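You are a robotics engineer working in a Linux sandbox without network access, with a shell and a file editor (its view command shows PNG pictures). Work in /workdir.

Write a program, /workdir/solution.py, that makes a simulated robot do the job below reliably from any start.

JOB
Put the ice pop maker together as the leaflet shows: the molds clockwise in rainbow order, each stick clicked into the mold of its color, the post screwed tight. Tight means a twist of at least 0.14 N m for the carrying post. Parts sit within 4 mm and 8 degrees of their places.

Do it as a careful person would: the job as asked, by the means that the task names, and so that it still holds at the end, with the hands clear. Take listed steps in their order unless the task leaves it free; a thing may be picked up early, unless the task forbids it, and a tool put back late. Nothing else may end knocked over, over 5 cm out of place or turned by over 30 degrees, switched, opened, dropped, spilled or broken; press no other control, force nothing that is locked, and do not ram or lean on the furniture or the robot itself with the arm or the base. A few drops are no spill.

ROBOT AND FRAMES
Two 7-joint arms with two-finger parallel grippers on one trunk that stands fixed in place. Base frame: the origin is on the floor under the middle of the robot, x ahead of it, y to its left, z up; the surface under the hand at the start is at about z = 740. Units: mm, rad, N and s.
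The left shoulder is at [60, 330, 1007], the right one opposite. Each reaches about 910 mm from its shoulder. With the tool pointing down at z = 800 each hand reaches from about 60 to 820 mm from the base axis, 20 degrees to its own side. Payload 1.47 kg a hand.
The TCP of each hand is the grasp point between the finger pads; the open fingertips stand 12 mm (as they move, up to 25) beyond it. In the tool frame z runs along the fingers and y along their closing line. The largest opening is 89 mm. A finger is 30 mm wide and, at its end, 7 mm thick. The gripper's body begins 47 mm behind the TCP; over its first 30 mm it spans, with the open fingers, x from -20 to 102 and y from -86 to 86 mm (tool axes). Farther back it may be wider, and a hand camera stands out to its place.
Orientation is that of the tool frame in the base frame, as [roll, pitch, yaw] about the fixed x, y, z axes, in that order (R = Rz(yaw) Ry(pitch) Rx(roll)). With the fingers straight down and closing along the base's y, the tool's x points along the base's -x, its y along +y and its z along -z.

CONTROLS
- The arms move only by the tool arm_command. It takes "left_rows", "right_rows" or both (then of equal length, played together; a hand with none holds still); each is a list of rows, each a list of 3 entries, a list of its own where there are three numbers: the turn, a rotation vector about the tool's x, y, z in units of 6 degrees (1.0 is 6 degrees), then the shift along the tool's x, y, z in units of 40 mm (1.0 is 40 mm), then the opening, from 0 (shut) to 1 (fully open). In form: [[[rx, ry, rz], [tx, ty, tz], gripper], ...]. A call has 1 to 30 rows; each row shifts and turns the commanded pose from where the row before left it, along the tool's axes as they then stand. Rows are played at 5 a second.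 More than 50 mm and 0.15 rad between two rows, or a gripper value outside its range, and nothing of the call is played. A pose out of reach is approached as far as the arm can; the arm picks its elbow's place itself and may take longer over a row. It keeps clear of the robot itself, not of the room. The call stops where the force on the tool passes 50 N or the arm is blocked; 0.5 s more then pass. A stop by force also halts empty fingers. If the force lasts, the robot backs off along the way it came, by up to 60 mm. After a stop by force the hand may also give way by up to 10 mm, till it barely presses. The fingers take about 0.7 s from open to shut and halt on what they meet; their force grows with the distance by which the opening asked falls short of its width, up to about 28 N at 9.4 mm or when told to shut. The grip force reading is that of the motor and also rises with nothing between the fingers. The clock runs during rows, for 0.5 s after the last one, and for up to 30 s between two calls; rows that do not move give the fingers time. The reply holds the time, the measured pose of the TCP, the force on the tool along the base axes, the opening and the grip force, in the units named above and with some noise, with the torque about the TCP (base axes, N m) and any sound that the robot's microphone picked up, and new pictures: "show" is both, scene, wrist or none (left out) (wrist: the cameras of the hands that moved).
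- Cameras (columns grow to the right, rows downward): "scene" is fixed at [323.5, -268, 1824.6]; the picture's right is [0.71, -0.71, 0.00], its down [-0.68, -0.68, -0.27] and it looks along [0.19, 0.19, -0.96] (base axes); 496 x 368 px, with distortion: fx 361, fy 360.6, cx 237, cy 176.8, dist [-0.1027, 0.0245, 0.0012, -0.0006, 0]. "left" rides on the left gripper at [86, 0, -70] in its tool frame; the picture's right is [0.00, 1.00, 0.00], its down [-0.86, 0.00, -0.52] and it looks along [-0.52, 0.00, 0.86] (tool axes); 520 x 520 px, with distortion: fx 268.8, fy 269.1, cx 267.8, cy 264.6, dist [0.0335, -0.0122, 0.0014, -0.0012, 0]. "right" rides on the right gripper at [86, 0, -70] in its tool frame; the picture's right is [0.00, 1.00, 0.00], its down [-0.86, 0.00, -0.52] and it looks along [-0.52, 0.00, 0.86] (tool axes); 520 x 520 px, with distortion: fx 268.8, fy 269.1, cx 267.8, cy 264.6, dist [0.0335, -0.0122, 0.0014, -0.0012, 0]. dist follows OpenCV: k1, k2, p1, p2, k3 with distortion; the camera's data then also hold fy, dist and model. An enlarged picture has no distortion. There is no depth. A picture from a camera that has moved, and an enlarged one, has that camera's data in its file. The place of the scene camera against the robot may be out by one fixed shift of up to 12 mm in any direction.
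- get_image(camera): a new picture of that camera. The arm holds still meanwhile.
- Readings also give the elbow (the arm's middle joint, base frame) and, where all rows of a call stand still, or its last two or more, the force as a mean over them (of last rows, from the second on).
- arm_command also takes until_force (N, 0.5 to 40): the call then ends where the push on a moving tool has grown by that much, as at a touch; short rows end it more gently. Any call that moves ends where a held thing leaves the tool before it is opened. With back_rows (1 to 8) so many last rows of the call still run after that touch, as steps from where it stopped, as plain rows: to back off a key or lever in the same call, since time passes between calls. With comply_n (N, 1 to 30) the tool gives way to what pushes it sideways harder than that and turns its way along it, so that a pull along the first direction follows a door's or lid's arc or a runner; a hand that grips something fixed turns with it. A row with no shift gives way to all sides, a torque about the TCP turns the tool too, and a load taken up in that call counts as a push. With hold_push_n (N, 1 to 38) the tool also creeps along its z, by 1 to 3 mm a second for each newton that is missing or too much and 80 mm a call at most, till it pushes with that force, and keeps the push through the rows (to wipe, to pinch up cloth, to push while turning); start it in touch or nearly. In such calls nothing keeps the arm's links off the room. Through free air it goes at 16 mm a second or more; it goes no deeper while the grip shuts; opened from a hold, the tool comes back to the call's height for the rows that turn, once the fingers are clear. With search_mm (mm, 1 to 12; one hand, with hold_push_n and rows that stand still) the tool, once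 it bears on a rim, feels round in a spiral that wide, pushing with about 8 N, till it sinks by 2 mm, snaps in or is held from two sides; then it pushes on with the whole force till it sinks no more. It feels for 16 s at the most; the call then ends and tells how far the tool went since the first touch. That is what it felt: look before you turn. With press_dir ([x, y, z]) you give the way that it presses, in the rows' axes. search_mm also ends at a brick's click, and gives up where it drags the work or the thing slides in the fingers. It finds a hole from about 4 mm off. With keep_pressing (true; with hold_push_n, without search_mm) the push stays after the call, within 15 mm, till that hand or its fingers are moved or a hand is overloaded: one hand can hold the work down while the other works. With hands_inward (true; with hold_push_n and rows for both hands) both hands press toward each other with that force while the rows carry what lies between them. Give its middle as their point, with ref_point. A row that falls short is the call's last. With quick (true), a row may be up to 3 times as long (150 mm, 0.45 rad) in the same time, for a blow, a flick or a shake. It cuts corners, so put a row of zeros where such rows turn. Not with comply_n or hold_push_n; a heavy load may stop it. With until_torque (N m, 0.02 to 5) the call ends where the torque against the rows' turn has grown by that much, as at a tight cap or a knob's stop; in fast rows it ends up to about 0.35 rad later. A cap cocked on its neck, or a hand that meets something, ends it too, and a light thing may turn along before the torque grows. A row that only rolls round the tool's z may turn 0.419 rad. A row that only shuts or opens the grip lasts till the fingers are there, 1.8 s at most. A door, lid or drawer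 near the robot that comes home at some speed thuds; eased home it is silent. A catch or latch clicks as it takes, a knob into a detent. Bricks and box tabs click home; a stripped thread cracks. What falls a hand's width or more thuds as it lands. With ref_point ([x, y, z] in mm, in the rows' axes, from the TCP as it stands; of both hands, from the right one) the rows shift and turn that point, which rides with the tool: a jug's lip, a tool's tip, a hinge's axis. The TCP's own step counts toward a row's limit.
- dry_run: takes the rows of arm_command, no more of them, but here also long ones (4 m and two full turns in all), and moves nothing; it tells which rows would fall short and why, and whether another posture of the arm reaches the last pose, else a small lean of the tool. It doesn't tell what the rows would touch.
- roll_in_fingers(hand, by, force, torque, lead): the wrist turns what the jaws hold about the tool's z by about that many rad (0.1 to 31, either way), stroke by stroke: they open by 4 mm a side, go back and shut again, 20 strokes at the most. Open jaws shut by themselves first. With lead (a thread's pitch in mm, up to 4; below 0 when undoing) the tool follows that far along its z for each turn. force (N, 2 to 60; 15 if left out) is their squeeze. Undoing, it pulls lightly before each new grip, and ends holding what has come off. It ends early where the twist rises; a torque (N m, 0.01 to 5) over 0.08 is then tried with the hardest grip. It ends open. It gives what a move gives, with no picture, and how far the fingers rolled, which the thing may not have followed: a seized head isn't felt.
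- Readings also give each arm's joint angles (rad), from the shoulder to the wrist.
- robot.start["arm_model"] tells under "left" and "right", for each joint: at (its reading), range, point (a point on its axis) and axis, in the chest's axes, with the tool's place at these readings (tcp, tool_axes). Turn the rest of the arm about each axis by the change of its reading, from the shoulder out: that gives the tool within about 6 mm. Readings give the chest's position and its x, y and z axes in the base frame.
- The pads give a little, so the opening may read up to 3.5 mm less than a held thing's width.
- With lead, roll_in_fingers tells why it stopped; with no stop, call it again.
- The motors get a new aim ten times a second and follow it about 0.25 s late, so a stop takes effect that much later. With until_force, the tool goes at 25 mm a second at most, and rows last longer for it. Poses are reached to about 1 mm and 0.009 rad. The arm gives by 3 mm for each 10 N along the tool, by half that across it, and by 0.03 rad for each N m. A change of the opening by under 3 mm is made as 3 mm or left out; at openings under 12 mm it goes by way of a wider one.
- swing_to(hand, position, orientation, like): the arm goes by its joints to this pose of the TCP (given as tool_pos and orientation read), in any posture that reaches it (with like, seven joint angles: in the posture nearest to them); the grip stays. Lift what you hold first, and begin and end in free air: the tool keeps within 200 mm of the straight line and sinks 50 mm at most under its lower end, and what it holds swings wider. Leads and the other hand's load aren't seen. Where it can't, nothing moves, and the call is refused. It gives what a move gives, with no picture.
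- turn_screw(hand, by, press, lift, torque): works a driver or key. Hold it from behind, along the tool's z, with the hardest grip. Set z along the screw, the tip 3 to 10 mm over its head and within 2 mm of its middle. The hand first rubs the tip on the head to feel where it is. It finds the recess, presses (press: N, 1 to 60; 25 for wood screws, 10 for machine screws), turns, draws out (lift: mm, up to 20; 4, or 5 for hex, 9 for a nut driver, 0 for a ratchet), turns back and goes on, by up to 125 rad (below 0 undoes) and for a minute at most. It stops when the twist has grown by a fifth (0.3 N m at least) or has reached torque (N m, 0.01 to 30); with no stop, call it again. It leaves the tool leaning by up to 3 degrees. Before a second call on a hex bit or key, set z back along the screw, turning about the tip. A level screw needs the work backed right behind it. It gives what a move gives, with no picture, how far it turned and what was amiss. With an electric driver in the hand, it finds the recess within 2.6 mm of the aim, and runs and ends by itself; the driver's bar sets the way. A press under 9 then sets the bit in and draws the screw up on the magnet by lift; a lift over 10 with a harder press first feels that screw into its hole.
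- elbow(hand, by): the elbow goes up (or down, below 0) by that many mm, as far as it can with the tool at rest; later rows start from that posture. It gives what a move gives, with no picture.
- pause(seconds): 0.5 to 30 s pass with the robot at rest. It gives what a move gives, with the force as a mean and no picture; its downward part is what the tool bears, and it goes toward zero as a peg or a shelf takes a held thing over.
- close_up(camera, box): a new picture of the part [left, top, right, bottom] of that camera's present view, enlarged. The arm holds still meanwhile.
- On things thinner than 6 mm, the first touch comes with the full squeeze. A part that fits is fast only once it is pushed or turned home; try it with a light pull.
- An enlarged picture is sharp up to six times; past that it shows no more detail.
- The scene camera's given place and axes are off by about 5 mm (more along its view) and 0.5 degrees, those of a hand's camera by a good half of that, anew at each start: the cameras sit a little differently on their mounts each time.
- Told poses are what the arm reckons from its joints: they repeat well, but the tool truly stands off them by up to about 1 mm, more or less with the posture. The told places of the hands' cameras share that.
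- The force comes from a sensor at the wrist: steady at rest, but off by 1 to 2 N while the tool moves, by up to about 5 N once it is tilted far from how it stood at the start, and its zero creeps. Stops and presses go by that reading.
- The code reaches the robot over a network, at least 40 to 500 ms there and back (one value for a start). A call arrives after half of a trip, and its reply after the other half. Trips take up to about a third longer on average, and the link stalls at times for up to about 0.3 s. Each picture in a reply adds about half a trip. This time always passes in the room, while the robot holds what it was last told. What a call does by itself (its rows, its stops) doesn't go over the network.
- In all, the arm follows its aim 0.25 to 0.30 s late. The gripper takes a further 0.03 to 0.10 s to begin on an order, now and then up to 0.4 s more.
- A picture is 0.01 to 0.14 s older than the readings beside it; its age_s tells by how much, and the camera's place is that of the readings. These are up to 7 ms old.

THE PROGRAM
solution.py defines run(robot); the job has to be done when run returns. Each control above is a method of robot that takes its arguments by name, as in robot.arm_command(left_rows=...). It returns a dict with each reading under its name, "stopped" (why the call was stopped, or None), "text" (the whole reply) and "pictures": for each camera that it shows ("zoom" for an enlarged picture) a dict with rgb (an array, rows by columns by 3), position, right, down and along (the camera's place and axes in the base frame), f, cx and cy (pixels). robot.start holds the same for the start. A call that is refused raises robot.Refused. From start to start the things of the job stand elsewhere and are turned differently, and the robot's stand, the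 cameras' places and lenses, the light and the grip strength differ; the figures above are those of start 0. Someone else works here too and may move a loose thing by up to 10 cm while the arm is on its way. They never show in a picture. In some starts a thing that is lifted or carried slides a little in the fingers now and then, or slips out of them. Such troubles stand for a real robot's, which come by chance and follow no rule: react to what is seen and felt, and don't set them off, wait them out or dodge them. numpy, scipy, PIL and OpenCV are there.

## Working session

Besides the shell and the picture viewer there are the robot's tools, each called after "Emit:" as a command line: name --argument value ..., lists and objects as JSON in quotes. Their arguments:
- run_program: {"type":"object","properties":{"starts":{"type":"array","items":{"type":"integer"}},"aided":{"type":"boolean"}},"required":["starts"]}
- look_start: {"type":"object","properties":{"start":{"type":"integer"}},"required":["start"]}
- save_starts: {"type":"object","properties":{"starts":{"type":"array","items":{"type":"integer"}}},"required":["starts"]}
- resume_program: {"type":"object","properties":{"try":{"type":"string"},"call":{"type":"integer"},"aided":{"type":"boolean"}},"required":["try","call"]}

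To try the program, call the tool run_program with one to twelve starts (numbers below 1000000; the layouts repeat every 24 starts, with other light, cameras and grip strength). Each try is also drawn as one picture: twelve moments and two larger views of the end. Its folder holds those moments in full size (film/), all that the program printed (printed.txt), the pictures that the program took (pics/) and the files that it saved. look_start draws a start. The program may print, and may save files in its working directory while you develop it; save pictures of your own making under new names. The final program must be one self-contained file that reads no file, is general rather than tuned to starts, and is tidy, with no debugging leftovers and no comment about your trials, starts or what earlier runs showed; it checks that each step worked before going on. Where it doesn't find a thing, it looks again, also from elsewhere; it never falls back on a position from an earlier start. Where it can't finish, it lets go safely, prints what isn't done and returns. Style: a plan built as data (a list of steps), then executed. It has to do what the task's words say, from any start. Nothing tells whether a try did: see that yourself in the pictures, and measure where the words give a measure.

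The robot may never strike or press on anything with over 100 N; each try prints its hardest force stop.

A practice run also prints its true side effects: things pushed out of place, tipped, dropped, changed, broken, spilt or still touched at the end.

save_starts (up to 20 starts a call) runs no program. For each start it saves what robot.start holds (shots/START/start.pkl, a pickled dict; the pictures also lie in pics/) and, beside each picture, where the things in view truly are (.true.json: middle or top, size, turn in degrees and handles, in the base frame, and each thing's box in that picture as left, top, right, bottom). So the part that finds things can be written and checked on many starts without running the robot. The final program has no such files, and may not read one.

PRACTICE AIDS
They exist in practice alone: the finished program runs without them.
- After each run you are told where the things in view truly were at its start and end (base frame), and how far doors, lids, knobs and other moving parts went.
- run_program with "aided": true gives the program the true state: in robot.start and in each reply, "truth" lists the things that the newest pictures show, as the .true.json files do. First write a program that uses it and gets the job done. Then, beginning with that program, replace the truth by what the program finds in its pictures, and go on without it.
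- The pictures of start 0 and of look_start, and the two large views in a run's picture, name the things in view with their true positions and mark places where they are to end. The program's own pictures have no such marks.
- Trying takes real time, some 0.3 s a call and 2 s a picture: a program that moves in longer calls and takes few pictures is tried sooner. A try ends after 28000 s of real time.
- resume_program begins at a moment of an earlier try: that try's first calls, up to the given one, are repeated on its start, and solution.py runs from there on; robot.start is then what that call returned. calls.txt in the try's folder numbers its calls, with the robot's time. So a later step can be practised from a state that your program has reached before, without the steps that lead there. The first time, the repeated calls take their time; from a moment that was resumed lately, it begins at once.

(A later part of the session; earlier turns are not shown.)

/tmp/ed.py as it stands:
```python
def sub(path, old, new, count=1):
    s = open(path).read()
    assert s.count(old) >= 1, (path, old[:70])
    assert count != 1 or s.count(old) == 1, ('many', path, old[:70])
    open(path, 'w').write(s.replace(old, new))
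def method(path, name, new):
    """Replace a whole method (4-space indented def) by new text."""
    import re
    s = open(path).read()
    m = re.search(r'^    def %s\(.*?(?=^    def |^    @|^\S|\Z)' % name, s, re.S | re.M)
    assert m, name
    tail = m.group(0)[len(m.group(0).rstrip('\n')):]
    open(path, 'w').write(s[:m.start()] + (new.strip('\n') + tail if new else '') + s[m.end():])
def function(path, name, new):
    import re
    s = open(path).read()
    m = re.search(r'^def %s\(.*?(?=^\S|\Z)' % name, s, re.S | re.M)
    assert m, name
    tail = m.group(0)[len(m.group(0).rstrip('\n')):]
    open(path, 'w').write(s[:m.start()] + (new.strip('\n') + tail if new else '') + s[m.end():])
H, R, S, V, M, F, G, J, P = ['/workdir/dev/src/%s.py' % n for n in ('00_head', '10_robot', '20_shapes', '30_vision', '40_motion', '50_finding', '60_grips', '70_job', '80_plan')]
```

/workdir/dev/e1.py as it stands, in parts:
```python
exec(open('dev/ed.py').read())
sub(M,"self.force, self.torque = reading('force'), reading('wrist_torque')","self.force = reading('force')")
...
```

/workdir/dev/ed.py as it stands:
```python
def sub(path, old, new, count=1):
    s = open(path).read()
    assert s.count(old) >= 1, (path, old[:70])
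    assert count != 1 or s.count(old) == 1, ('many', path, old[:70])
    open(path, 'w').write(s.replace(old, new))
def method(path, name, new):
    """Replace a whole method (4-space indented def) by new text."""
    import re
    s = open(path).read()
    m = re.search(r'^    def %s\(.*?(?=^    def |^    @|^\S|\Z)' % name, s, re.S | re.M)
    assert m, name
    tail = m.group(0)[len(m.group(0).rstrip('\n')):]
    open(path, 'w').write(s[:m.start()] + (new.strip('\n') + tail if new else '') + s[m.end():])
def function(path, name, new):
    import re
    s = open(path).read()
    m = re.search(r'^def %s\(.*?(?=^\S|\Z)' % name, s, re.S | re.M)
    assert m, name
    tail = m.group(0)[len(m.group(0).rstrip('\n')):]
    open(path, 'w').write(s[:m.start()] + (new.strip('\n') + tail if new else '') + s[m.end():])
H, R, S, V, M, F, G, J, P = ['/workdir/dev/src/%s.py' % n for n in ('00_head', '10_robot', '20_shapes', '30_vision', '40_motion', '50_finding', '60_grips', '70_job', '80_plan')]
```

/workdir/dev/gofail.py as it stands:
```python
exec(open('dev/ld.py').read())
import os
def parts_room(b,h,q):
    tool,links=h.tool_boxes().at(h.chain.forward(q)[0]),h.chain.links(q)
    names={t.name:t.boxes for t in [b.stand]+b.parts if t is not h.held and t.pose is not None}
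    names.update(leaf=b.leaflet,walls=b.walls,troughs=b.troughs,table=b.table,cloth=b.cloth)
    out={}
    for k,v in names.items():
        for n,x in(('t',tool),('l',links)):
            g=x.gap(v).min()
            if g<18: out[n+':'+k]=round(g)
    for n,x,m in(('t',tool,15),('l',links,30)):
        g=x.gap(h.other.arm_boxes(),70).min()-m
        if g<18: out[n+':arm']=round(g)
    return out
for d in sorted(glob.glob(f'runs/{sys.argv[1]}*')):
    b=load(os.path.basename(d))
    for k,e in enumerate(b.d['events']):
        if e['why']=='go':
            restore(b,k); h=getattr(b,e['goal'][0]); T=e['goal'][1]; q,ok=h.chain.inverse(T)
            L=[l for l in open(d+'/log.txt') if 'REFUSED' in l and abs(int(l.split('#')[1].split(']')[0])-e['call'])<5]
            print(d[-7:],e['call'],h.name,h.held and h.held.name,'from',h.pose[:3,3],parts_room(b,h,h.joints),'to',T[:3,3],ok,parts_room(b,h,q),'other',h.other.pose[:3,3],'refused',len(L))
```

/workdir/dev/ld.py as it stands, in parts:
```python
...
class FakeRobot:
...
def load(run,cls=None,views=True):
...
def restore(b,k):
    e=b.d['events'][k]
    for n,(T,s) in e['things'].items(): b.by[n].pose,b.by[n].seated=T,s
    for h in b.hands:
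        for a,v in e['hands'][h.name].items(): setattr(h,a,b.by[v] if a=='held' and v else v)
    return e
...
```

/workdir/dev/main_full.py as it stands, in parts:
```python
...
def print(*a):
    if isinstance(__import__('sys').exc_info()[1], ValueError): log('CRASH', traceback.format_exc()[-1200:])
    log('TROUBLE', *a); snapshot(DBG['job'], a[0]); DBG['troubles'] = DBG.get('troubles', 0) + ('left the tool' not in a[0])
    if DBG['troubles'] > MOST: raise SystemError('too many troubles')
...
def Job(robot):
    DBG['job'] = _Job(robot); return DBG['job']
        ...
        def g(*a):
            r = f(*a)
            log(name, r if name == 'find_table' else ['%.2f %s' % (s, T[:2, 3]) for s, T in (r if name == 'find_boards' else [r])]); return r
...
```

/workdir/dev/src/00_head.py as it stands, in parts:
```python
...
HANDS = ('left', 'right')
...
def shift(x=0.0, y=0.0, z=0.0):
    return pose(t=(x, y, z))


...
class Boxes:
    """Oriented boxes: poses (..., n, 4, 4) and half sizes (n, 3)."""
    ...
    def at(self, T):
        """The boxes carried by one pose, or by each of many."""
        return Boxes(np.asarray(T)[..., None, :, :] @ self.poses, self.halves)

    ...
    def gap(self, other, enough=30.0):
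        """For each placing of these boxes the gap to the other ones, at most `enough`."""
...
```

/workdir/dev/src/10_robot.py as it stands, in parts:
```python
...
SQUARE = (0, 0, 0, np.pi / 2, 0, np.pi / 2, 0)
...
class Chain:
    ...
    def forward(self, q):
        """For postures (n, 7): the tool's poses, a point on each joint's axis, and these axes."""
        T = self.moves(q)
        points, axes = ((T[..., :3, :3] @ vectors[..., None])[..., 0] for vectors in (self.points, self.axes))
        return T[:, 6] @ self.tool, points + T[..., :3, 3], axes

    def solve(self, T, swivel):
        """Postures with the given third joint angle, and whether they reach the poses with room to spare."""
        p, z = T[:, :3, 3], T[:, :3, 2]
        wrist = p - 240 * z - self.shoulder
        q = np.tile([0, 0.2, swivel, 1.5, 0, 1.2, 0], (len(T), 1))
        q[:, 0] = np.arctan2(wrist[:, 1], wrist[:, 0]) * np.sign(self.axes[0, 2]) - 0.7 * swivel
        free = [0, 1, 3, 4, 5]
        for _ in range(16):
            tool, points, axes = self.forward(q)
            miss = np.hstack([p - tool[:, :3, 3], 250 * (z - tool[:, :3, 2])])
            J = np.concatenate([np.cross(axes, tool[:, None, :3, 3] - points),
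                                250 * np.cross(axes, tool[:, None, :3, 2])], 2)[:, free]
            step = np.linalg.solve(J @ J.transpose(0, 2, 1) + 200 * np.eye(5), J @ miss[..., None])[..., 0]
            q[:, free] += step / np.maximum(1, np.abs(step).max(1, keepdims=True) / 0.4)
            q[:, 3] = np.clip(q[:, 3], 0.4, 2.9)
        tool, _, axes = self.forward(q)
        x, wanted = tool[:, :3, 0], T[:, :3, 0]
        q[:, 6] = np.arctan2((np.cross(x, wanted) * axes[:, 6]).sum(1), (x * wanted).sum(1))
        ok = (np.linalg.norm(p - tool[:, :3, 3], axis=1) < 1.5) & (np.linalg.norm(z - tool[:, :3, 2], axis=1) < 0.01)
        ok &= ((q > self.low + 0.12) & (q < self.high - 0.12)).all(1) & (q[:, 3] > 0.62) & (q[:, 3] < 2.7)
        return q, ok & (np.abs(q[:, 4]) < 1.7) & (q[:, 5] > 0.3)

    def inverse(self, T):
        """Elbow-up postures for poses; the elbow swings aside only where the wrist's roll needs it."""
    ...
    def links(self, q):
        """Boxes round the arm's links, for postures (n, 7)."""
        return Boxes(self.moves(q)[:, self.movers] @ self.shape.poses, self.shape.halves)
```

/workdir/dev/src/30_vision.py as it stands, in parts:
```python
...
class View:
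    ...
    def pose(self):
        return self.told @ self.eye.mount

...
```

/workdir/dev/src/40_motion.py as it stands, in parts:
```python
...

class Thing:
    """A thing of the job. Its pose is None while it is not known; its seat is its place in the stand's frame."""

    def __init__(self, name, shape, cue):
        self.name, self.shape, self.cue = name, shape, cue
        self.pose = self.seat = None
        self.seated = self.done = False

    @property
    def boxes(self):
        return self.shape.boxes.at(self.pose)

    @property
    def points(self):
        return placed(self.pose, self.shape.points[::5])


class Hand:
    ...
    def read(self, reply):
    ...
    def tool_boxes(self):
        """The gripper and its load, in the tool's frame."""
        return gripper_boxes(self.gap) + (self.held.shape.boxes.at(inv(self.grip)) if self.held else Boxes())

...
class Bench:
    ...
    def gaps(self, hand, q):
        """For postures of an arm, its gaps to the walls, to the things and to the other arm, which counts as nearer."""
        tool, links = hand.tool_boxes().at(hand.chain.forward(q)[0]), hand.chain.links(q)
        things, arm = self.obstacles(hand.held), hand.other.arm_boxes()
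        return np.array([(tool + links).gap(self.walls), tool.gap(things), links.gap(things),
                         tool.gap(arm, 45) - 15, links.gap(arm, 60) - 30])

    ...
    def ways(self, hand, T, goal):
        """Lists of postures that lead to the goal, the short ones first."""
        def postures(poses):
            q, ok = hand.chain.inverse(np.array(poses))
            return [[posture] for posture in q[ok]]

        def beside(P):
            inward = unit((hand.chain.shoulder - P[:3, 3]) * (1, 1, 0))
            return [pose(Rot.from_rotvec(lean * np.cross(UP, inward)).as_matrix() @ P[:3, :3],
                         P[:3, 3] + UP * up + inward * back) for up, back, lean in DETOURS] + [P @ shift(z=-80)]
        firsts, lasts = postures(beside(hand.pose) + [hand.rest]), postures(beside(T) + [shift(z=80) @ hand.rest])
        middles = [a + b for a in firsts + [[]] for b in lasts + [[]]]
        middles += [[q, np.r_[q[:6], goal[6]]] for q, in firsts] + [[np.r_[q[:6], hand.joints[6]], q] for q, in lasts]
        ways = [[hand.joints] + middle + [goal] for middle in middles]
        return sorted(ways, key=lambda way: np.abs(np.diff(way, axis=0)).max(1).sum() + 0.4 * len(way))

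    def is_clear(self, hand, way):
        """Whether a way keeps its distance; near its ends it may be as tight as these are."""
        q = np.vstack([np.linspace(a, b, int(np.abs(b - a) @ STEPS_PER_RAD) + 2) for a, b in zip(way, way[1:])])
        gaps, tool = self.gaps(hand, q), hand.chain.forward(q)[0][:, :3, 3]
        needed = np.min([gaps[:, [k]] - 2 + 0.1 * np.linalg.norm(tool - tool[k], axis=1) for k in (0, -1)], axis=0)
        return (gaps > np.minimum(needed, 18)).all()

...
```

```bash
cd /workdir && cat > dev/t8.py <<'EOF'
exec(open('dev/ld.py').read())
b=load('028_start38')
st=b.d['start']
for h in HANDS: print(h,st[h+'_tool_pos'],st[h+'_joint angles'],st[h+'_elbow'])
for k,e in enumerate(b.d['events']):
    if e['why']=='go': print(e['call'],e['hands']['right']['joints'].round(2).tolist())
for f in sorted(glob.glob('shots/*/start.pkl'),key=lambda s:int(s.split('/')[1])):
    s=pickle.load(open(f,'rb'))
    bb=Job(FakeRobot(s))
    h=bb.right
    L=h.chain.links(h.joints)
    pts=[(L.poses[0,i]@np.r_[L.halves[i]*np.array(c),1])[:3] for i in range(len(L.halves)) for c in itertools.product((1,-1),repeat=3)]
    print(f.split('/')[1],np.round(h.joints,2).tolist(),'ymin %.0f'%np.min(pts,0)[1],'gap %.0f'%L.gap(bb.walls)[0], h.pose[:3,3])
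EOF
python3 dev/t8.py; grep -h find_table runs/*_start14/log.txt | head -3
```

```text
left [478.4, 632.3, 1001.7] [0.086, 0.183, -0.773, 1.775, 0.136, 1.237, 2.417] [153.1, 359.1, 1288.1]
right [568.5, -324.2, 1011.5] [1.93, -0.712, -1.511, 1.742, -0.714, 1.478, -2.625] [176.1, -487.9, 1231.1]
1 [1.93, -0.71, -1.51, 1.74, -0.71, 1.48, -2.62]
5 [2.24, -0.6, -1.59, 1.12, -0.64, 1.93, -2.74]
9 [2.89, -0.66, -1.92, 0.37, -0.87, 2.29, -2.92]
13 [2.88, -0.65, -1.94, 0.37, -0.85, 2.28, -2.93]
17 [2.88, -0.64, -1.96, 0.38, -0.83, 2.28, -2.93]
21 [2.89, -0.63, -1.99, 0.38, -0.81, 2.27, -2.93]
0 [1.16, -0.5, -0.87, 2.14, -0.38, 1.35, -2.7] ymin -585 gap -90 [ 450.8 -291.9 1028.8]
1 [-1.5, 0.82, 1.87, 1.95, -0.78, 1.52, -2.6] ymin -666 gap -171 [ 512.4 -356.  1009.4]
2 [1.38, -0.58, -0.83, 2.19, -0.43, 1.38, -2.42] ymin -595 gap -100 [ 413.8 -207.7 1030.2]
3 [1.22, -0.4, -0.82, 2.19, -0.3, 1.24, -2.59] ymin -551 gap -56 [ 443.3 -218.6 1003.6]
4 [1.48, -0.84, -0.91, 2.14, -0.62, 1.6, -2.39] ymin -655 gap -160 [ 418.  -276.9 1052.1]
5 [1.0, -0.36, -0.52, 2.06, -0.18, 1.4, -2.6] ymin -526 gap -31 [ 422.6 -188.5 1068. ]
6 [1.3, -0.76, -0.71, 2.13, -0.47, 1.63, -2.43] ymin -635 gap -140 [ 382.1 -260.8 1090. ]
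7 [1.51, -0.38, -0.9, 2.0, -0.3, 1.39, -2.45] ymin -538 gap -43 [ 436.3 -153.1 1056.4]
8 [1.15, -0.55, -0.78, 2.22, -0.39, 1.35, -2.6] ymin -593 gap -98 [ 425.  -264.  1023.6]
9 [1.27, -0.79, -0.71, 2.2, -0.48, 1.59, -2.43] ymin -642 gap -147 [ 377.7 -266.7 1069.7]
10 [0.96, -0.57, -0.65, 2.27, -0.34, 1.36, -2.67] ymin -586 gap -91 [ 406.9 -278.5 1027.2]
11 [0.82, -0.16, -0.31, 2.02, -0.05, 1.26, -2.62] ymin -469 gap 26 [ 445.4 -127.2 1028.1]
12 [1.04, -0.36, -0.56, 2.13, -0.2, 1.33, -2.59] ymin -527 gap -32 [ 423.6 -186.6 1042.1]
13 [-1.05, -0.35, 0.74, 2.06, 0.24, 1.35, 2.74] ymin -487 gap 8 [ 460.4 -405.4 1046.8]
14 [1.29, -0.74, -0.75, 2.23, -0.48, 1.5, -2.42] ymin -632 gap -137 [ 389.1 -251.7 1048.4]
15 [1.12, -0.35, -0.77, 2.24, -0.26, 1.17, -2.66] ymin -536 gap -41 [ 447.2 -228.6  984.4]
16 [0.7, -0.36, -0.1, 2.09, -0.04, 1.42, -2.53] ymin -496 gap -1 [ 370.1 -125.6 1077.6]
17 [1.27, -0.81, -0.68, 2.15, -0.48, 1.66, -2.43] ymin -645 gap -150 [ 372.4 -274.4 1091.2]
18 [-1.33, -0.32, 1.04, 2.12, 0.29, 1.2, 2.72] ymin -488 gap 7 [ 483.3 -407.1  994. ]
19 [0.52, -0.08, -0.0, 2.04, -0.0, 1.19, -2.62] ymin -450 gap 30 [ 450.6 -105.1  999.9]
20 [1.07, -0.37, -0.38, 2.05, -0.14, 1.44, -2.42] ymin -514 gap -19 [ 372.3 -119.  1081.4]
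21 [1.45, -0.35, -0.87, 2.04, -0.28, 1.34, -2.46] ymin -530 gap -35 [ 436.8 -152.  1042.5]
22 [0.89, -0.46, -0.48, 2.23, -0.22, 1.33, -2.64] ymin -545 gap -50 [ 405.7 -223.  1034.8]
23 [1.29, -0.73, -0.74, 2.19, -0.46, 1.54, -2.43] ymin -629 gap -134 [ 388.9 -250.2 1061.9]
24 [1.37, -0.45, -1.1, 2.17, -0.43, 1.22, -2.67] ymin -581 gap -86 [ 475.5 -281.7  983.2]
25 [1.29, -0.76, -0.7, 2.13, -0.47, 1.64, -2.43] ymin -636 gap -141 [ 381.1 -262.9 1090.6]
26 [1.57, -0.84, -1.02, 2.12, -0.69, 1.56, -2.38] ymin -654 gap -159 [ 443.2 -276.8 1031.1]
27 [1.44, -0.41, -0.89, 2.15, -0.33, 1.27, -2.44] ymin -547 gap -52 [ 431.4 -167.2 1011. ]
[  80 #42] find_table (np.float64(1096.0), np.float64(-644.0))
```

View /workdir/runs/028_start38/film.png

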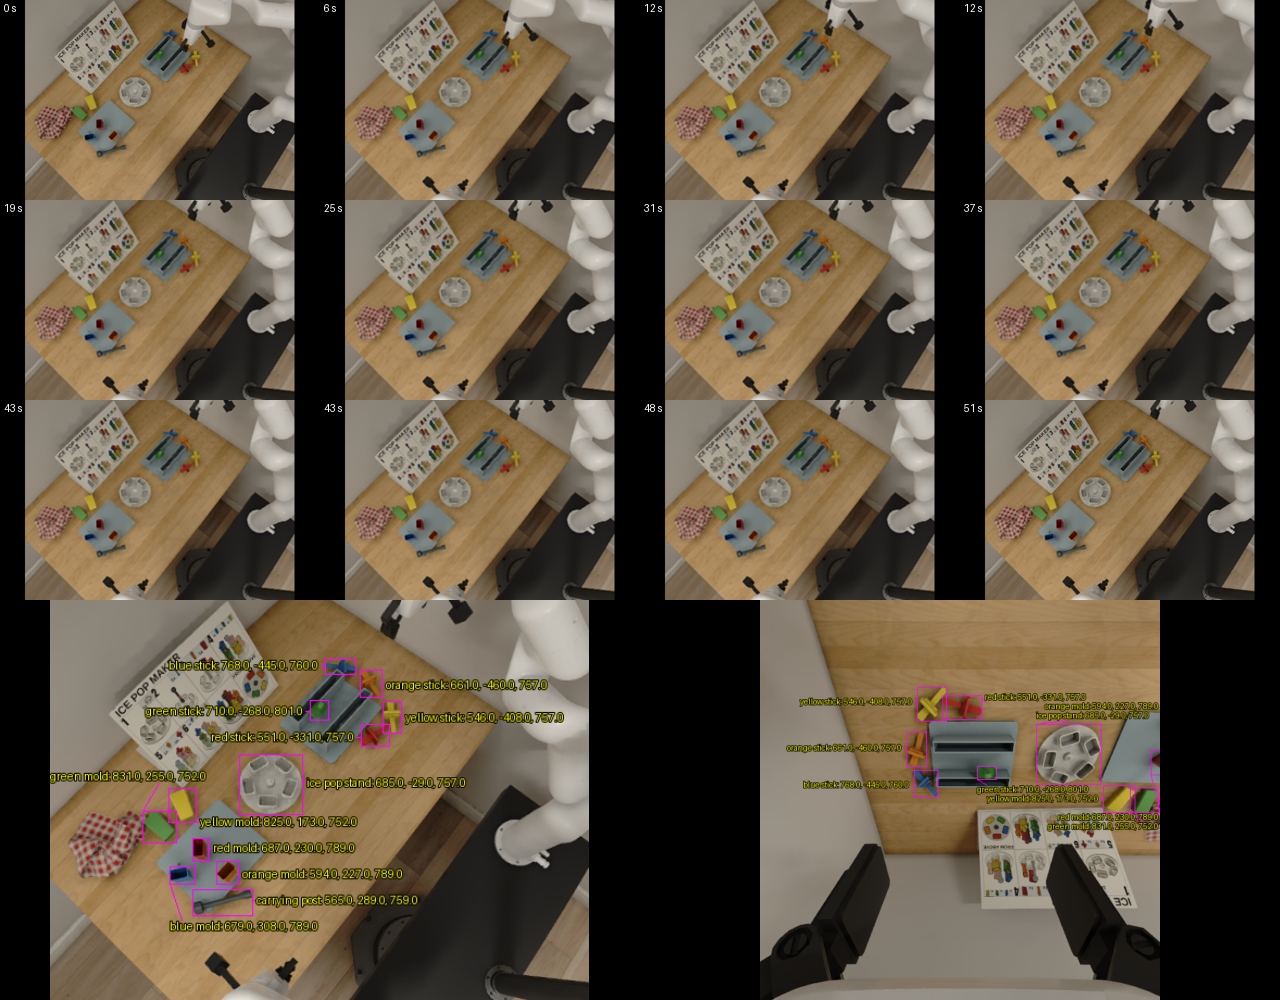

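```bash
cd /workdir && cat > dev/t8.py <<'EOF'
exec(open('dev/ld.py').read())
b=load('028_start38'); restore(b,0)
h=b.right; goal=h.chain.inverse(h.rest)[0][0]
print(goal.round(2).tolist())
q=np.linspace(h.joints,goal,13)
np.set_printoptions(precision=0)
print(b.gaps(h,q)); print(h.chain.forward(q)[0][:,:3,3].T)
print(b.walls.poses[:,:3,3],b.walls.halves)
for w in range(3):
    W=Boxes(b.walls.poses[w:w+1],b.walls.halves[w:w+1])
    print(w,h.chain.links(q).gap(W),h.tool_boxes().at(h.chain.forward(q)[0]).gap(W))
EOF
python3 dev/t8.py; ls shots | wc -l; du -sh shots
```

```text
[-0.07, -0.71, 0.0, 2.32, 0.0, 1.53, -0.07]
[[-133. -149. -160. -164. -163. -155. -140. -119.  -93.  -61.  -26.   13.   30.]
 [  30.   30.   30.   30.   30.   30.   30.   30.   30.   30.   30.   30.   30.]
 [  30.   30.   30.   30.   30.   30.   30.   30.   30.   30.   30.   30.   30.]
 [  30.   30.   30.   30.   30.   30.   30.   30.   30.   30.   30.   30.   30.]
 [  30.   30.   30.   30.   30.   30.   30.   30.   30.   30.   30.   30.   30.]]
[[ 568.  547.  524.  500.  475.  451.  427.  405.  385.  367.  353.  340.  330.]
 [-324. -339. -351. -361. -368. -372. -373. -371. -367. -362. -357. -353. -350.]
 [1012. 1035. 1058. 1079. 1098. 1112. 1123. 1128. 1128. 1123. 1113. 1099. 1080.]]
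[[ 785.    0.  810.]
 [1020.    0.  875.]
 [ 400. -998. 1000.]] [[ 515.  900.   70.]
 [ 280.  900.  135.]
 [ 900.  502. 1000.]]
0 [30. 30. 30. 30. 30. 30. 30. 30. 30. 30. 30. 30. 30.] [30. 30. 30. 30. 30. 30. 30. 30. 30. 30. 30. 30. 30.]
1 [30. 30. 30. 30. 30. 30. 30. 30. 30. 30. 30. 30. 30.] [30. 30. 30. 30. 30. 30. 30. 30. 30. 30. 30. 30. 30.]
2 [-133. -149. -160. -164. -163. -155. -140. -119.  -93.  -61.  -26.   13.   30.] [30. 30. 30. 30. 30. 30. 30. 30. 30. 30. 30. 30. 30.]
28
86M	shots
```

Emit:
save_starts --starts '[38,50,51,52,53,54,55,56,57,58,59,60,61,62,63,64,65,66,67,68]'

```text
shots/38: start.pkl, pics/000_scene.true.json, pics/000_right.true.json, pics/000_left.true.json
shots/50: start.pkl, pics/000_scene.true.json, pics/000_right.true.json, pics/000_left.true.json
shots/51: start.pkl, pics/000_scene.true.json, pics/000_right.true.json, pics/000_left.true.json
shots/52: start.pkl, pics/000_scene.true.json, pics/000_right.true.json, pics/000_left.true.json
shots/53: start.pkl, pics/000_scene.true.json, pics/000_right.true.json, pics/000_left.true.json
shots/54: start.pkl, pics/000_scene.true.json, pics/000_right.true.json, pics/000_left.true.json
shots/55: start.pkl, pics/000_scene.true.json, pics/000_right.true.json, pics/000_left.true.json
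shots/56: start.pkl, pics/000_scene.true.json, pics/000_right.true.json, pics/000_left.true.json
shots/57: start.pkl, pics/000_scene.true.json, pics/000_right.true.json, pics/000_left.true.json
shots/58: start.pkl, pics/000_scene.true.json, pics/000_right.true.json, pics/000_left.true.json
shots/59: start.pkl, pics/000_scene.true.json, pics/000_right.true.json, pics/000_left.true.json
shots/60: start.pkl, pics/000_scene.true.json, pics/000_right.true.json, pics/000_left.true.json
shots/61: start.pkl, pics/000_scene.true.json, pics/000_right.true.json, pics/000_left.true.json
shots/62: start.pkl, pics/000_scene.true.json, pics/000_right.true.json, pics/000_left.true.json
shots/63: start.pkl, pics/000_scene.true.json, pics/000_right.true.json, pics/000_left.true.json
shots/64: start.pkl, pics/000_scene.true.json, pics/000_right.true.json, pics/000_left.true.json
shots/65: start.pkl, pics/000_scene.true.json, pics/000_right.true.json, pics/000_left.true.json
shots/66: start.pkl, pics/000_scene.true.json, pics/000_right.true.json, pics/000_left.true.json
shots/67: start.pkl, pics/000_scene.true.json, pics/000_right.true.json, pics/000_left.true.json
shots/68: start.pkl, pics/000_scene.true.json, pics/000_right.true.json, pics/000_left.true.json
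```

```bash
cd /workdir && cat > dev/first.py <<'EOF'
exec(open('dev/ld.py').read())
def sim_travel(b,h,T):
    goals,ok=h.chain.inverse(T)
    for n,way in enumerate(b.ways(h,T,goals[0])):
        if b.is_clear(h,way): return n,way
    return None,None
for f in sorted(glob.glob('shots/*/start.pkl'),key=lambda s:int(s.split('/')[1])):
    s=pickle.load(open(f,'rb'))
    b=Job(FakeRobot(s)); out=[]
    for h in (b.right,b.left):
        n,way=sim_travel(b,h,h.rest)
        if way is None: out.append('%s NONE %s'%(h.name,np.round(h.joints,2).tolist())); continue
        q=np.vstack([np.linspace(a,c,20) for a,c in zip(way,way[1:])]); g=b.gaps(h,q)[0]
        if n or g.min()<g[0]-1: out.append('%s way %d len %d wall %.0f->%.0f'%(h.name,n,len(way)-1,g[0],g.min()))
    if out: print(f.split('/')[1],out)
EOF
python3 dev/first.py
```

```text
2 ['right way 23 len 2 wall -100->-100']
3 ['right way 21 len 2 wall -56->-56']
4 ['right way 13 len 2 wall -160->-160']
5 ['right way 12 len 2 wall -31->-31']
7 ['right way 20 len 2 wall -43->-43']
11 ['right way 8 len 2 wall 26->20']
12 ['right way 14 len 2 wall -32->-32']
15 ['right way 23 len 2 wall -41->-41']
16 ['right way 3 len 2 wall -1->-1']
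19 ['right way 0 len 1 wall 30->20']
20 ['right way 12 len 2 wall -19->-19']
21 ['right way 21 len 2 wall -35->-35']
22 ['right way 2 len 2 wall -50->-50']
24 ['right way 10 len 2 wall -86->-86']
26 ['right way 19 len 2 wall -159->-159']
27 ['right way 22 len 2 wall -52->-52']
38 ['right NONE [1.93, -0.71, -1.51, 1.74, -0.71, 1.48, -2.62]']
50 ['right way 22 len 2 wall -84->-84']
53 ['right way 14 len 2 wall -32->-32']
55 ['right way 19 len 2 wall -16->-16']
58 ['right way 20 len 2 wall -95->-95']
59 ['right way 23 len 2 wall -14->-14']
60 ['right way 8 len 2 wall -35->-35']
62 ['right way 13 len 2 wall -106->-106']
63 ['right way 10 len 2 wall -42->-42']
64 ['right way 11 len 2 wall 2->2']
68 ['right way 19 len 2 wall -48->-48']
```

```bash
cd /workdir && cat > dev/t8.py <<'EOF'
exec(open('dev/ld.py').read())
b=load('028_start38'); restore(b,0)
h=b.right; goal=h.chain.inverse(h.rest)[0][0]
np.set_printoptions(precision=0)
seen=set()
for way in b.ways(h,h.rest,goal):
    k=tuple(way[1].round(2))
    if k in seen: continue
    seen.add(k)
    q=np.linspace(way[0],way[1],11)
    print(way[1].round(2).tolist(), b.gaps(h,q)[0])
EOF
python3 dev/t8.py | head -30
```

```text
[-0.07, -0.71, 0.0, 2.32, 0.0, 1.53, -0.07] [-133. -152. -162. -164. -157. -140. -115.  -81.  -40.    5.   30.]
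[-0.07, -0.66, 0.0, 2.11, 0.0, 1.68, -0.07] [-133. -152. -162. -163. -155. -138. -111.  -77.  -37.    6.   30.]
[-0.07, -0.88, 0.0, 2.22, 0.0, 1.8, -0.07] [-133. -156. -172. -179. -175. -162. -137. -101.  -56.   -2.   30.]
[-0.07, -0.98, 0.0, 2.23, -0.0, 1.39, -0.07] [-133. -159. -177. -186. -185. -173. -149. -112.  -64.   -6.   30.]
[-0.07, -0.63, 0.0, 2.04, 0.0, 1.73, -0.07] [-133. -152. -162. -162. -154. -136. -109.  -75.  -36.    7.   30.]
[-0.07, -1.03, 0.0, 2.16, -0.0, 1.31, -0.07] [-133. -160. -180. -190. -190. -179. -155. -118.  -68.   -9.   30.]
[-0.07, -0.67, 0.0, 1.88, 0.0, 1.93, -0.07] [-133. -153. -165. -167. -160. -142. -116.  -81.  -40.    4.   30.]
[-0.07, -0.55, 0.0, 1.81, 0.0, 1.88, -0.07] [-133. -151. -160. -159. -148. -129. -101.  -68.  -29.    9.   30.]
[-0.07, -0.75, 0.0, 1.79, 0.0, 2.1, -0.07] [-133. -156. -170. -175. -170. -154. -128.  -92.  -49.   -1.   30.]
[-0.07, -0.39, 0.0, 1.44, 0.0, 2.1, -0.07] [-133. -149. -155. -150. -135. -112.  -83.  -50.  -16.   15.   30.]
[-0.07, -0.66, 0.0, 2.11, 0.0, 1.68, -2.62] [-133. -152. -162. -163. -155. -138. -111.  -77.  -37.    6.   30.]
[-0.07, -0.88, 0.0, 2.22, 0.0, 1.8, -2.62] [-133. -156. -172. -179. -175. -162. -137. -101.  -56.   -2.   30.]
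[-0.07, -0.98, 0.0, 2.23, -0.0, 1.39, -2.62] [-133. -159. -177. -186. -185. -173. -149. -112.  -64.   -6.   30.]
[-0.07, -0.63, 0.0, 2.04, 0.0, 1.73, -2.62] [-133. -152. -162. -162. -154. -136. -109.  -75.  -36.    7.   30.]
[-0.07, -1.03, 0.0, 2.16, -0.0, 1.31, -2.62] [-133. -160. -180. -190. -190. -179. -155. -118.  -68.   -9.   30.]
[-0.07, -0.67, 0.0, 1.88, 0.0, 1.93, -2.62] [-133. -153. -165. -167. -160. -142. -116.  -81.  -40.    4.   30.]
[-0.07, -0.55, 0.0, 1.81, 0.0, 1.88, -2.62] [-133. -151. -160. -159. -148. -129. -101.  -68.  -29.    9.   30.]
[-0.07, -0.75, 0.0, 1.79, 0.0, 2.1, -2.62] [-133. -156. -170. -175. -170. -154. -128.  -92.  -49.   -1.   30.]
[-0.07, -0.39, 0.0, 1.44, 0.0, 2.1, -2.62] [-133. -149. -155. -150. -135. -112.  -83.  -50.  -16.   15.   30.]
[-1.12, -0.61, 0.8, 1.97, 0.74, 0.99, 2.66] [-133. -160. -165. -148. -110.  -54.   12.   30.   30.   30.   30.]
[-0.97, -0.42, 0.8, 1.98, 0.45, 0.99, 2.84] [-133. -153. -152. -133.  -96.  -46.    9.   30.   30.   30.   30.]
```

```bash
cd /workdir && python3 - <<'EOF'
exec(open('dev/ed.py').read())
sub(M,"""        firsts, lasts = postures(beside(hand.pose) + [hand.rest]), postures(beside(T) + [shift(z=80) @ hand.rest])
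""","""        firsts, lasts = postures(beside(hand.pose) + [hand.rest]), postures(beside(T) + [shift(z=80) @ hand.rest])
        if abs(hand.joints[2]) > 0.9:  # an elbow that is swung far aside may have to come up first
            firsts += [[hand.joints * (1, 0, 1, 1, 0, 1, 1)], [np.r_[SQUARE[:6], hand.joints[6]]]]
""")
EOF
cat > dev/first.py <<'EOF'
exec(open('dev/ld.py').read())
def sim_travel(b,h,T):
    goals,ok=h.chain.inverse(T)
    for n,way in enumerate(b.ways(h,T,goals[0])):
        if b.is_clear(h,way): return n,way
    return None,None
rng=np.random.default_rng(0)
def ik7(ch,T,q):
    q=q.copy()
    for _ in range(60):
        tool,points,axes=ch.forward(q); tool,points,axes=tool[0],points[0],axes[0]
        e=np.r_[T[:3,3]-tool[:3,3],250*Rot.from_matrix(T[:3,:3]@tool[:3,:3].T).as_rotvec()]
        Jm=np.hstack([np.cross(axes,tool[:3,3]-points),250*axes]).T
        d=Jm.T@np.linalg.solve(Jm@Jm.T+100*np.eye(6),e); q+=d/max(1,np.abs(d).max()/0.1)
    return q
bad=0;tot=0
for f in sorted(glob.glob('shots/*/start.pkl'),key=lambda s:int(s.split('/')[1])):
    s=pickle.load(open(f,'rb'))
    for rep in range(int(sys.argv[1])):
        b=Job(FakeRobot(s)); out=[]
        for h in (b.right,b.left):
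            if rep:
                T=shift(*rng.uniform((-40,-60,-30),(120,60,30)))@h.pose
                q=h.joints.copy(); k=rng.uniform(-0.3,0.5)*np.sign(q[0]); q[0]+=k; q[2]-=k
                h.joints=ik7(h.chain,T,q); h.pose=h.chain.forward(h.joints)[0][0]
        for h in (b.right,b.left):
            n,way=sim_travel(b,h,h.rest); tot+=1
            if way is None: bad+=1; out.append('%s NONE %s %s %s'%(h.name,np.round(h.joints,2).tolist(),h.pose[:3,3],b.gaps(h,h.joints).T)); continue
            h.joints,h.pose=way[-1],h.rest
            if f.split('/')[1]=='38' and not rep: print([w.round(2).tolist() for w in way])
        if out: print(f.split('/')[1],rep,out)
print(bad,tot)
EOF
python3 dev/first.py 6
```

```text
4 3 ['right NONE [1.87, -0.7, -1.16, 1.83, -0.64, 1.62, -2.36] [ 484.9 -221.9 1077.6] [[-108.7   30.    30.    30.    30. ]]']
4 4 ['right NONE [1.69, -0.85, -1.15, 1.93, -0.76, 1.63, -2.48] [ 492.3 -316.9 1045.8] [[-159.3   30.    30.    30.    30. ]]']
26 3 ['right NONE [1.74, -0.83, -1.1, 2.14, -0.72, 1.49, -2.25] [ 445.7 -223.8 1007.8] [[-140.7   30.    30.    30.    30. ]]']
[[1.93, -0.71, -1.51, 1.74, -0.71, 1.48, -2.62], [1.93, -0.0, -1.51, 1.74, -0.0, 1.48, -2.62], [-0.07, -0.71, 0.0, 2.32, 0.0, 1.53, -0.07]]
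[[0.09, 0.18, -0.77, 1.78, 0.14, 1.24, 2.42], [-0.07, -0.71, 0.0, 2.32, 0.0, 1.53, -0.07]]
55 5 ['right NONE [2.42, -0.37, -1.84, 1.61, -0.36, 1.44, -2.53] [ 546.8 -148.1 1055.8] [[-14.9  30.   30.   30.   30. ]]']
59 4 ['right NONE [2.2, -0.3, -1.74, 1.78, -0.3, 1.32, -2.61] [ 535.8 -178.3 1025. ] [[-13.6  30.   30.   30.   30. ]]']
5 576
```

```bash
cd /workdir && python3 dev/gofail.py 028_start34; python3 dev/gofail.py 028_start37; python3 dev/gofail.py 027; python3 dev/gofail.py 025;  python3 dev/gofail.py 024
```

```text
start34 130 right None from [ 330.3 -350.  1080.3] {} to [ 539.3 -212.3  942.6] [False] {} other [578.9 -97.7 861.9] refused 0
start37 465 left None from [432.1 -47.9 923.3] {} to [ 330.  350. 1080.] [ True] {} other [275.7 -12.3 904.3] refused 0
```

```bash
cd /workdir && grep -n -B6 -A8 "no clear way" runs/028_start34/log.txt | cut -c1-170; echo; grep -n -B6 -A6 "no clear way" runs/028_start37/log.txt | cut -c1-170
```

```text
21-[ 205 #101] PUT DOWN post
22-[ 221 #107] TROUBLE screw the post tight: the post could not be set in from that hold
23-[ 239 #120] located post err [-0.2 -0.4 -0.9] tilt 88/87 ['38:0.47', '40:0.85']
24-[ 241 #122] stand True [41] [ 0.3 -0.   0. ] [0. 0. 0.] err [ 0.5 -0.7  0. ] tilt 0/0
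25-[ 241 #122] pick post left w14 play7 cost1.0 z-0 lean90 tilt 5
26-[ 254 #129] pass left w32 play6 cost0.3 z60 lean0 [ 584.4 -110.1  850.5]
27:[ 257 #130] TROUBLE screw the post tight: there is no clear way for the right hand
28-[ 260 #131] PUT DOWN post
29-[ 288 #148] located post err [ 0.1  0.  -0.6] tilt 87/87 ['46:0.58', '48:0.47', '50:0.85']
30-[ 290 #150] stand True [51] [-0.4  0.1  0. ] [ 0.  0. -0.] err [ 0.4 -0.3  0. ] tilt 0/0
31-[ 290 #150] pick post left w14 play7 cost1.0 z0 lean90 tilt 5
32-[ 302 #157] pass left w32 play6 cost0.3 z60 lean0 [504.9  30.1 856.3]
33-[ 310 #163] grip left [54, 55] gap 13.7 score  0.58 moved [-0.  -1.5 -0.1] [-0.2 -0.1  0.1] err [ 0.  -0.5 -1.5] tilt 65/66
34-[ 322 #171] grip right [56, 57] gap 31.7 score  0.70 moved [-0.   0.2 -0.2] [ 0.1 -0.   0. ] err [-0.1 -0.2 -0.6] tilt 65/66
35-[ 329 #175] stand True [58] [-0.3  0.4  0. ] [0. 0. 0.] err [0.8 0.1 0. ] tilt 0/0

119-[ 958 #453] mold at [-0.4 -0.  -0. ] [0.  0.  0.2] err [-0.7 -0.9 -0. ] tilt 0/0
120-[ 967 #456] stopped arm_command stopped in row 10 (left hand): touch
121-[ 967 #456] lowered 1.4 [-0.2  0.2 -0.3]
122-[ 971 #459] heard: snap [-3.5  4.7 17.9]
123-[ 977 #465] stand True [134, 135] [0.1 0.4 0. ] [0.  0.  0.2] err [-0.6 -0.4  0. ] tilt 0/0
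124-[ 977 #465] seat yellow stick True [134, 135] 0.75 [-0.7 -0.5  0.7] [-0.1 -0.2  0.7] err [-1.4  0.1 -0.5] tilt 0/0
125:[ 977 #465] TROUBLE click the green stick into its mold: there is no clear way for the left hand
126-[1014 #474] located green stick err [ 0.3 -0.9  0.6] tilt 90/90 ['136:0.84', '137:0.83']
127-[1017 #476] stand True [138] [-0.6 -0.   0. ] [ 0.   0.  -0.2] err [-0.3  0.1  0. ] tilt 0/0
128-[1017 #476] pick green stick right w12 play7 cost6.0 z6 lean90 tilt 5
129-[1036 #483] pass right w14 play7 cost1.0 z-31 lean150 [442.7 123.7 857.8]
130-[1046 #489] grip right [141, 142] gap 14.0 score  0.79 moved [ 0.2 -1.   0.4] [-0.9 -0.4  0.3] err [ 0.6 -0.2 -0.6] tilt 129/129
131-[1058 #497] grip left [143, 144] gap 14.0 score  0.77 moved [ 0.2 -0.   0.3] [-0.3  0.1  0. ] err [ 0.1 -0.5 -0.8] tilt 129/129
```

```bash
cd /workdir && python3 - <<'EOF'
exec(open('dev/ed.py').read())
sub(M,"""        if abs(hand.joints[2]) > 0.9:  # an elbow that is swung far aside may have to come up first
            firsts += [[hand.joints * (1, 0, 1, 1, 0, 1, 1)], [np.r_[SQUARE[:6], hand.joints[6]]]]
""","")
sub(M,"""    def is_clear(self, hand, way):""",'''    def odd_ways(self, hand, goal, count=150):
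        """Ways by a scatter of postures in which some joints lead and others lag, for when no usual way is clear."""
        chain, scatter = hand.chain, np.random.default_rng(0)
        q = hand.joints + scatter.random((4 * count, 7)) ** 2 * (goal - hand.joints)
        q += scatter.normal(0, 0.45, q.shape) * scatter.random((len(q), 1))
        q = q[chain.at_ease(q) & (q[:, 1] > -0.9) & (chain.forward(q)[0][:, 0, 3] > 300)][:count]
        return by_length([hand.joints, middle, goal] for middle in q)

    def is_clear(self, hand, way):''')
sub(M,"""        ways = [[hand.joints] + middle + [goal] for middle in middles]
        return sorted(ways, key=lambda way: np.abs(np.diff(way, axis=0)).max(1).sum() + 0.4 * len(way))
""","""        return by_length([hand.joints] + middle + [goal] for middle in middles)
""")
sub(M,"""class Thing:""",'''def by_length(ways):
    return sorted(ways, key=lambda way: np.abs(np.diff(way, axis=0)).max(1).sum() + 0.4 * len(way))


class Thing:''')
sub(R,"""        ok &= ((q > self.low + 0.12) & (q < self.high - 0.12)).all(1) & (q[:, 3] > 0.62) & (q[:, 3] < 2.7)
        return q, ok & (np.abs(q[:, 4]) < 1.7) & (q[:, 5] > 0.3)
""",'''        return q, ok & self.at_ease(q)

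    def at_ease(self, q):
        """Which postures keep off the joints' ends, with the elbow neither straight nor folded and the wrist plain."""
        ok = ((q > self.low + 0.12) & (q < self.high - 0.12)).all(1) & (q[:, 3] > 0.62) & (q[:, 3] < 2.7)
        return ok & (np.abs(q[:, 4]) < 1.7) & (q[:, 5] > 0.3)
''')
EOF
cat > /tmp/p.py <<'EOF'
import re
s=open('dev/first.py').read()
s=s.replace("enumerate(b.ways(h,T,goals[0]))","enumerate(b.ways(h,T,goals[0])+b.odd_ways(h,goals[0]))")
s=s.replace("            h.joints,h.pose=way[-1],h.rest\n","            k=n-len(b.ways(h,h.rest,way[-1]))\n            if k>=0: out.append('odd %d %s tool %s'%(k,way[1].round(2).tolist(),h.chain.forward(way[1])[0][0,:3,3]))\n            h.joints,h.pose=way[-1],h.rest\n")
open('dev/first.py','w').write(s)
EOF
python3 /tmp/p.py; time python3 dev/first.py 6 | cut -c1-200
```

```text
0 1 ['odd 83 [0.12, -0.18, 0.0, 2.14, -0.18, 1.81, -2.13] tool [ 328.4 -342.8 1006.9]']
0 3 ['odd 46 [0.38, 0.04, -0.23, 1.7, 0.35, 1.37, -1.24] tool [ 541.9 -173.9 1083.7]']
0 4 ['odd 6 [1.07, -0.43, -0.47, 1.8, -0.32, 1.54, -1.53] tool [ 436.3 -193.5 1195.8]']
4 3 ['odd 39 [0.95, -0.26, -0.6, 2.07, -0.68, 1.26, -0.84] tool [ 518.1 -309.  1065.4]']
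4 4 ['odd 1 [1.68, -0.66, -1.06, 2.0, -0.23, 1.54, -1.96] tool [ 397.3 -168.8 1066.3]']
15 3 ['odd 93 [0.23, -0.12, -0.07, 2.16, -0.15, 1.72, -2.06] tool [ 340.6 -322.5  975.7]']
15 4 ['odd 45 [0.34, -0.17, -0.21, 1.83, 0.15, 1.33, -1.15] tool [ 515.9 -238.8 1118.5]']
24 5 ['odd 6 [1.11, -0.44, -0.55, 1.91, -0.36, 1.41, -1.56] tool [ 456.4 -195.4 1154.5]']
26 3 ['odd 17 [1.6, -0.73, -0.82, 2.22, -0.71, 1.46, -2.02] tool [ 412.6 -187.9 1047.6]']
26 4 ['odd 15 [1.69, -0.05, -1.28, 1.98, -0.15, 1.18, -1.68] tool [ 502.2 -166.7  994.7]']
26 5 ['odd 0 [1.81, -0.63, -1.2, 1.84, -0.23, 1.54, -2.01] tool [ 443.6 -163.5 1087.8]']
[[1.93, -0.71, -1.51, 1.74, -0.71, 1.48, -2.62], [1.54, -0.51, -0.77, 1.59, -0.23, 1.42, -1.71], [-0.07, -0.71, 0.0, 2.32, 0.0, 1.53, -0.07]]
[[0.09, 0.18, -0.77, 1.78, 0.14, 1.24, 2.42], [-0.07, -0.71, 0.0, 2.32, 0.0, 1.53, -0.07]]
38 0 ['odd 10 [1.54, -0.51, -0.77, 1.59, -0.23, 1.42, -1.71] tool [ 457.2 -124.5 1281.1]']
38 1 ['odd 9 [1.7, -0.06, -1.51, 1.93, -0.17, 1.16, -1.81] tool [ 548.2 -270.6 1013.6]']
38 3 ['odd 9 [1.74, -0.05, -1.65, 1.76, -0.12, 1.18, -1.9] tool [ 589.7 -309.1 1084.8]']
38 4 ['right NONE [2.58, -0.87, -1.91, 1.08, -0.81, 1.65, -2.71] [ 685.6 -293.4 1017.2] [[-66.4  30.   30.   30.   30. ]]']
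38 5 ['odd 8 [1.71, -0.09, -1.46, 1.83, -0.24, 1.18, -1.81] tool [ 568.7 -257.7 1056.5]']
55 5 ['right NONE [2.42, -0.37, -1.84, 1.61, -0.36, 1.44, -2.53] [ 546.8 -148.1 1055.8] [[-14.9  30.   30.   30.   30. ]]']
56 1 ['odd 29 [1.45, 0.07, -1.39, 2.16, 0.11, 1.13, -1.93] tool [ 477.8 -289.5  913.9]']
56 5 ['odd 6 [1.06, -0.44, -0.53, 1.93, -0.35, 1.41, -1.58] tool [ 457.3 -208.7 1148.5]']
58 1 ['odd 10 [1.68, -0.01, -1.52, 1.97, -0.05, 1.15, -1.82] tool [ 532.7 -262.4  991.3]']
58 2 ['odd 12 [1.75, -0.02, -1.56, 1.86, -0.07, 1.17, -1.82] tool [ 559.1 -248.  1038.8]']
58 3 ['odd 50 [1.9, 0.16, -1.36, 1.52, -0.57, 1.95, -2.38] tool [ 449.2 -229.9 1184.5]']
58 5 ['odd 13 [1.72, 0.01, -1.51, 1.96, -0.01, 1.16, -1.78] tool [ 529.1 -231.   994.6]']
59 4 ['right NONE [2.2, -0.3, -1.74, 1.78, -0.3, 1.32, -2.61] [ 535.8 -178.3 1025. ] [[-13.6  30.   30.   30.   30. ]]']
60 2 ['odd 64 [0.33, -0.01, -0.22, 1.54, 0.28, 1.43, -1.23] tool [ 556.1 -205.2 1168.8]']
3 576
real	1m22.410s
user	1m16.366s
sys	0m0.371s
```

```bash
cd /workdir && cat > dev/t8.py <<'EOF'
exec(open('dev/ld.py').read())
b=load('028_start37')
k=[i for i,e in enumerate(b.d['events']) if e['why']=='go'][0]
restore(b,k)
for h in b.hands:
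    goal=h.chain.inverse(h.rest)[0][0]
    print(h.name,h.joints.round(2).tolist(),h.pose[:3,3],h.pose[:3,2],b.gaps(h,h.joints).T)
    print([n for n,w in enumerate(b.ways(h,h.rest,goal)) if b.is_clear(h,w)][:5],[n for n,w in enumerate(b.odd_ways(h,goal)) if b.is_clear(h,w)][:9])
    for way in b.ways(h,h.rest,goal)[:3]:
        q=np.vstack([np.linspace(a,c,20) for a,c in zip(way,way[1:])]); print(b.gaps(h,q).min(1),b.gaps(h,q).argmin(1))
EOF
python3 dev/t8.py; sed -n '466,476p' runs/028_start37/calls.txt | cut -c1-150
```

```text
left [0.73, 0.25, 0.08, 1.86, -0.04, 1.05, -2.24] [432.1 -47.9 923.3] [ 0.  0. -1.] [[30.  30.  30.  30.  23.5]]
[] [144]
[30.  12.9 30.  30.  14.9] [0 1 0 0 3]
[30.  12.9 30.  30.  14.9] [0 1 0 0 3]
[30.  30.  30.  30.  14.1] [ 0  0  0  0 25]
right [1.2, 0.24, 0.41, 2.4, -1.23, 1.63, -2.92] [275.7 -12.3 904.3] [ 0.9 -0.3 -0.2] [[30.  30.  30.  30.  23.5]]
[] []
[ 30.   30.   30.  -48.2 -88.4] [0 0 0 5 9]
[ 30.   30.   30.  -48.2 -88.4] [0 0 0 5 9]
[  30.    30.    30.   -45.3 -101. ] [0 0 0 6 8]
466 1005.2 s swing_to
467 1008.6 s swing_to
468 1010.8 s swing_to
469 1011.0 s close_up
470 1013.6 s swing_to
471 1013.9 s close_up
472 1017.0 s swing_to
473 1017.3 s close_up
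474 1026.9 s swing_to
475 1028.8 s arm_command
476 1029.1 s get_image
```

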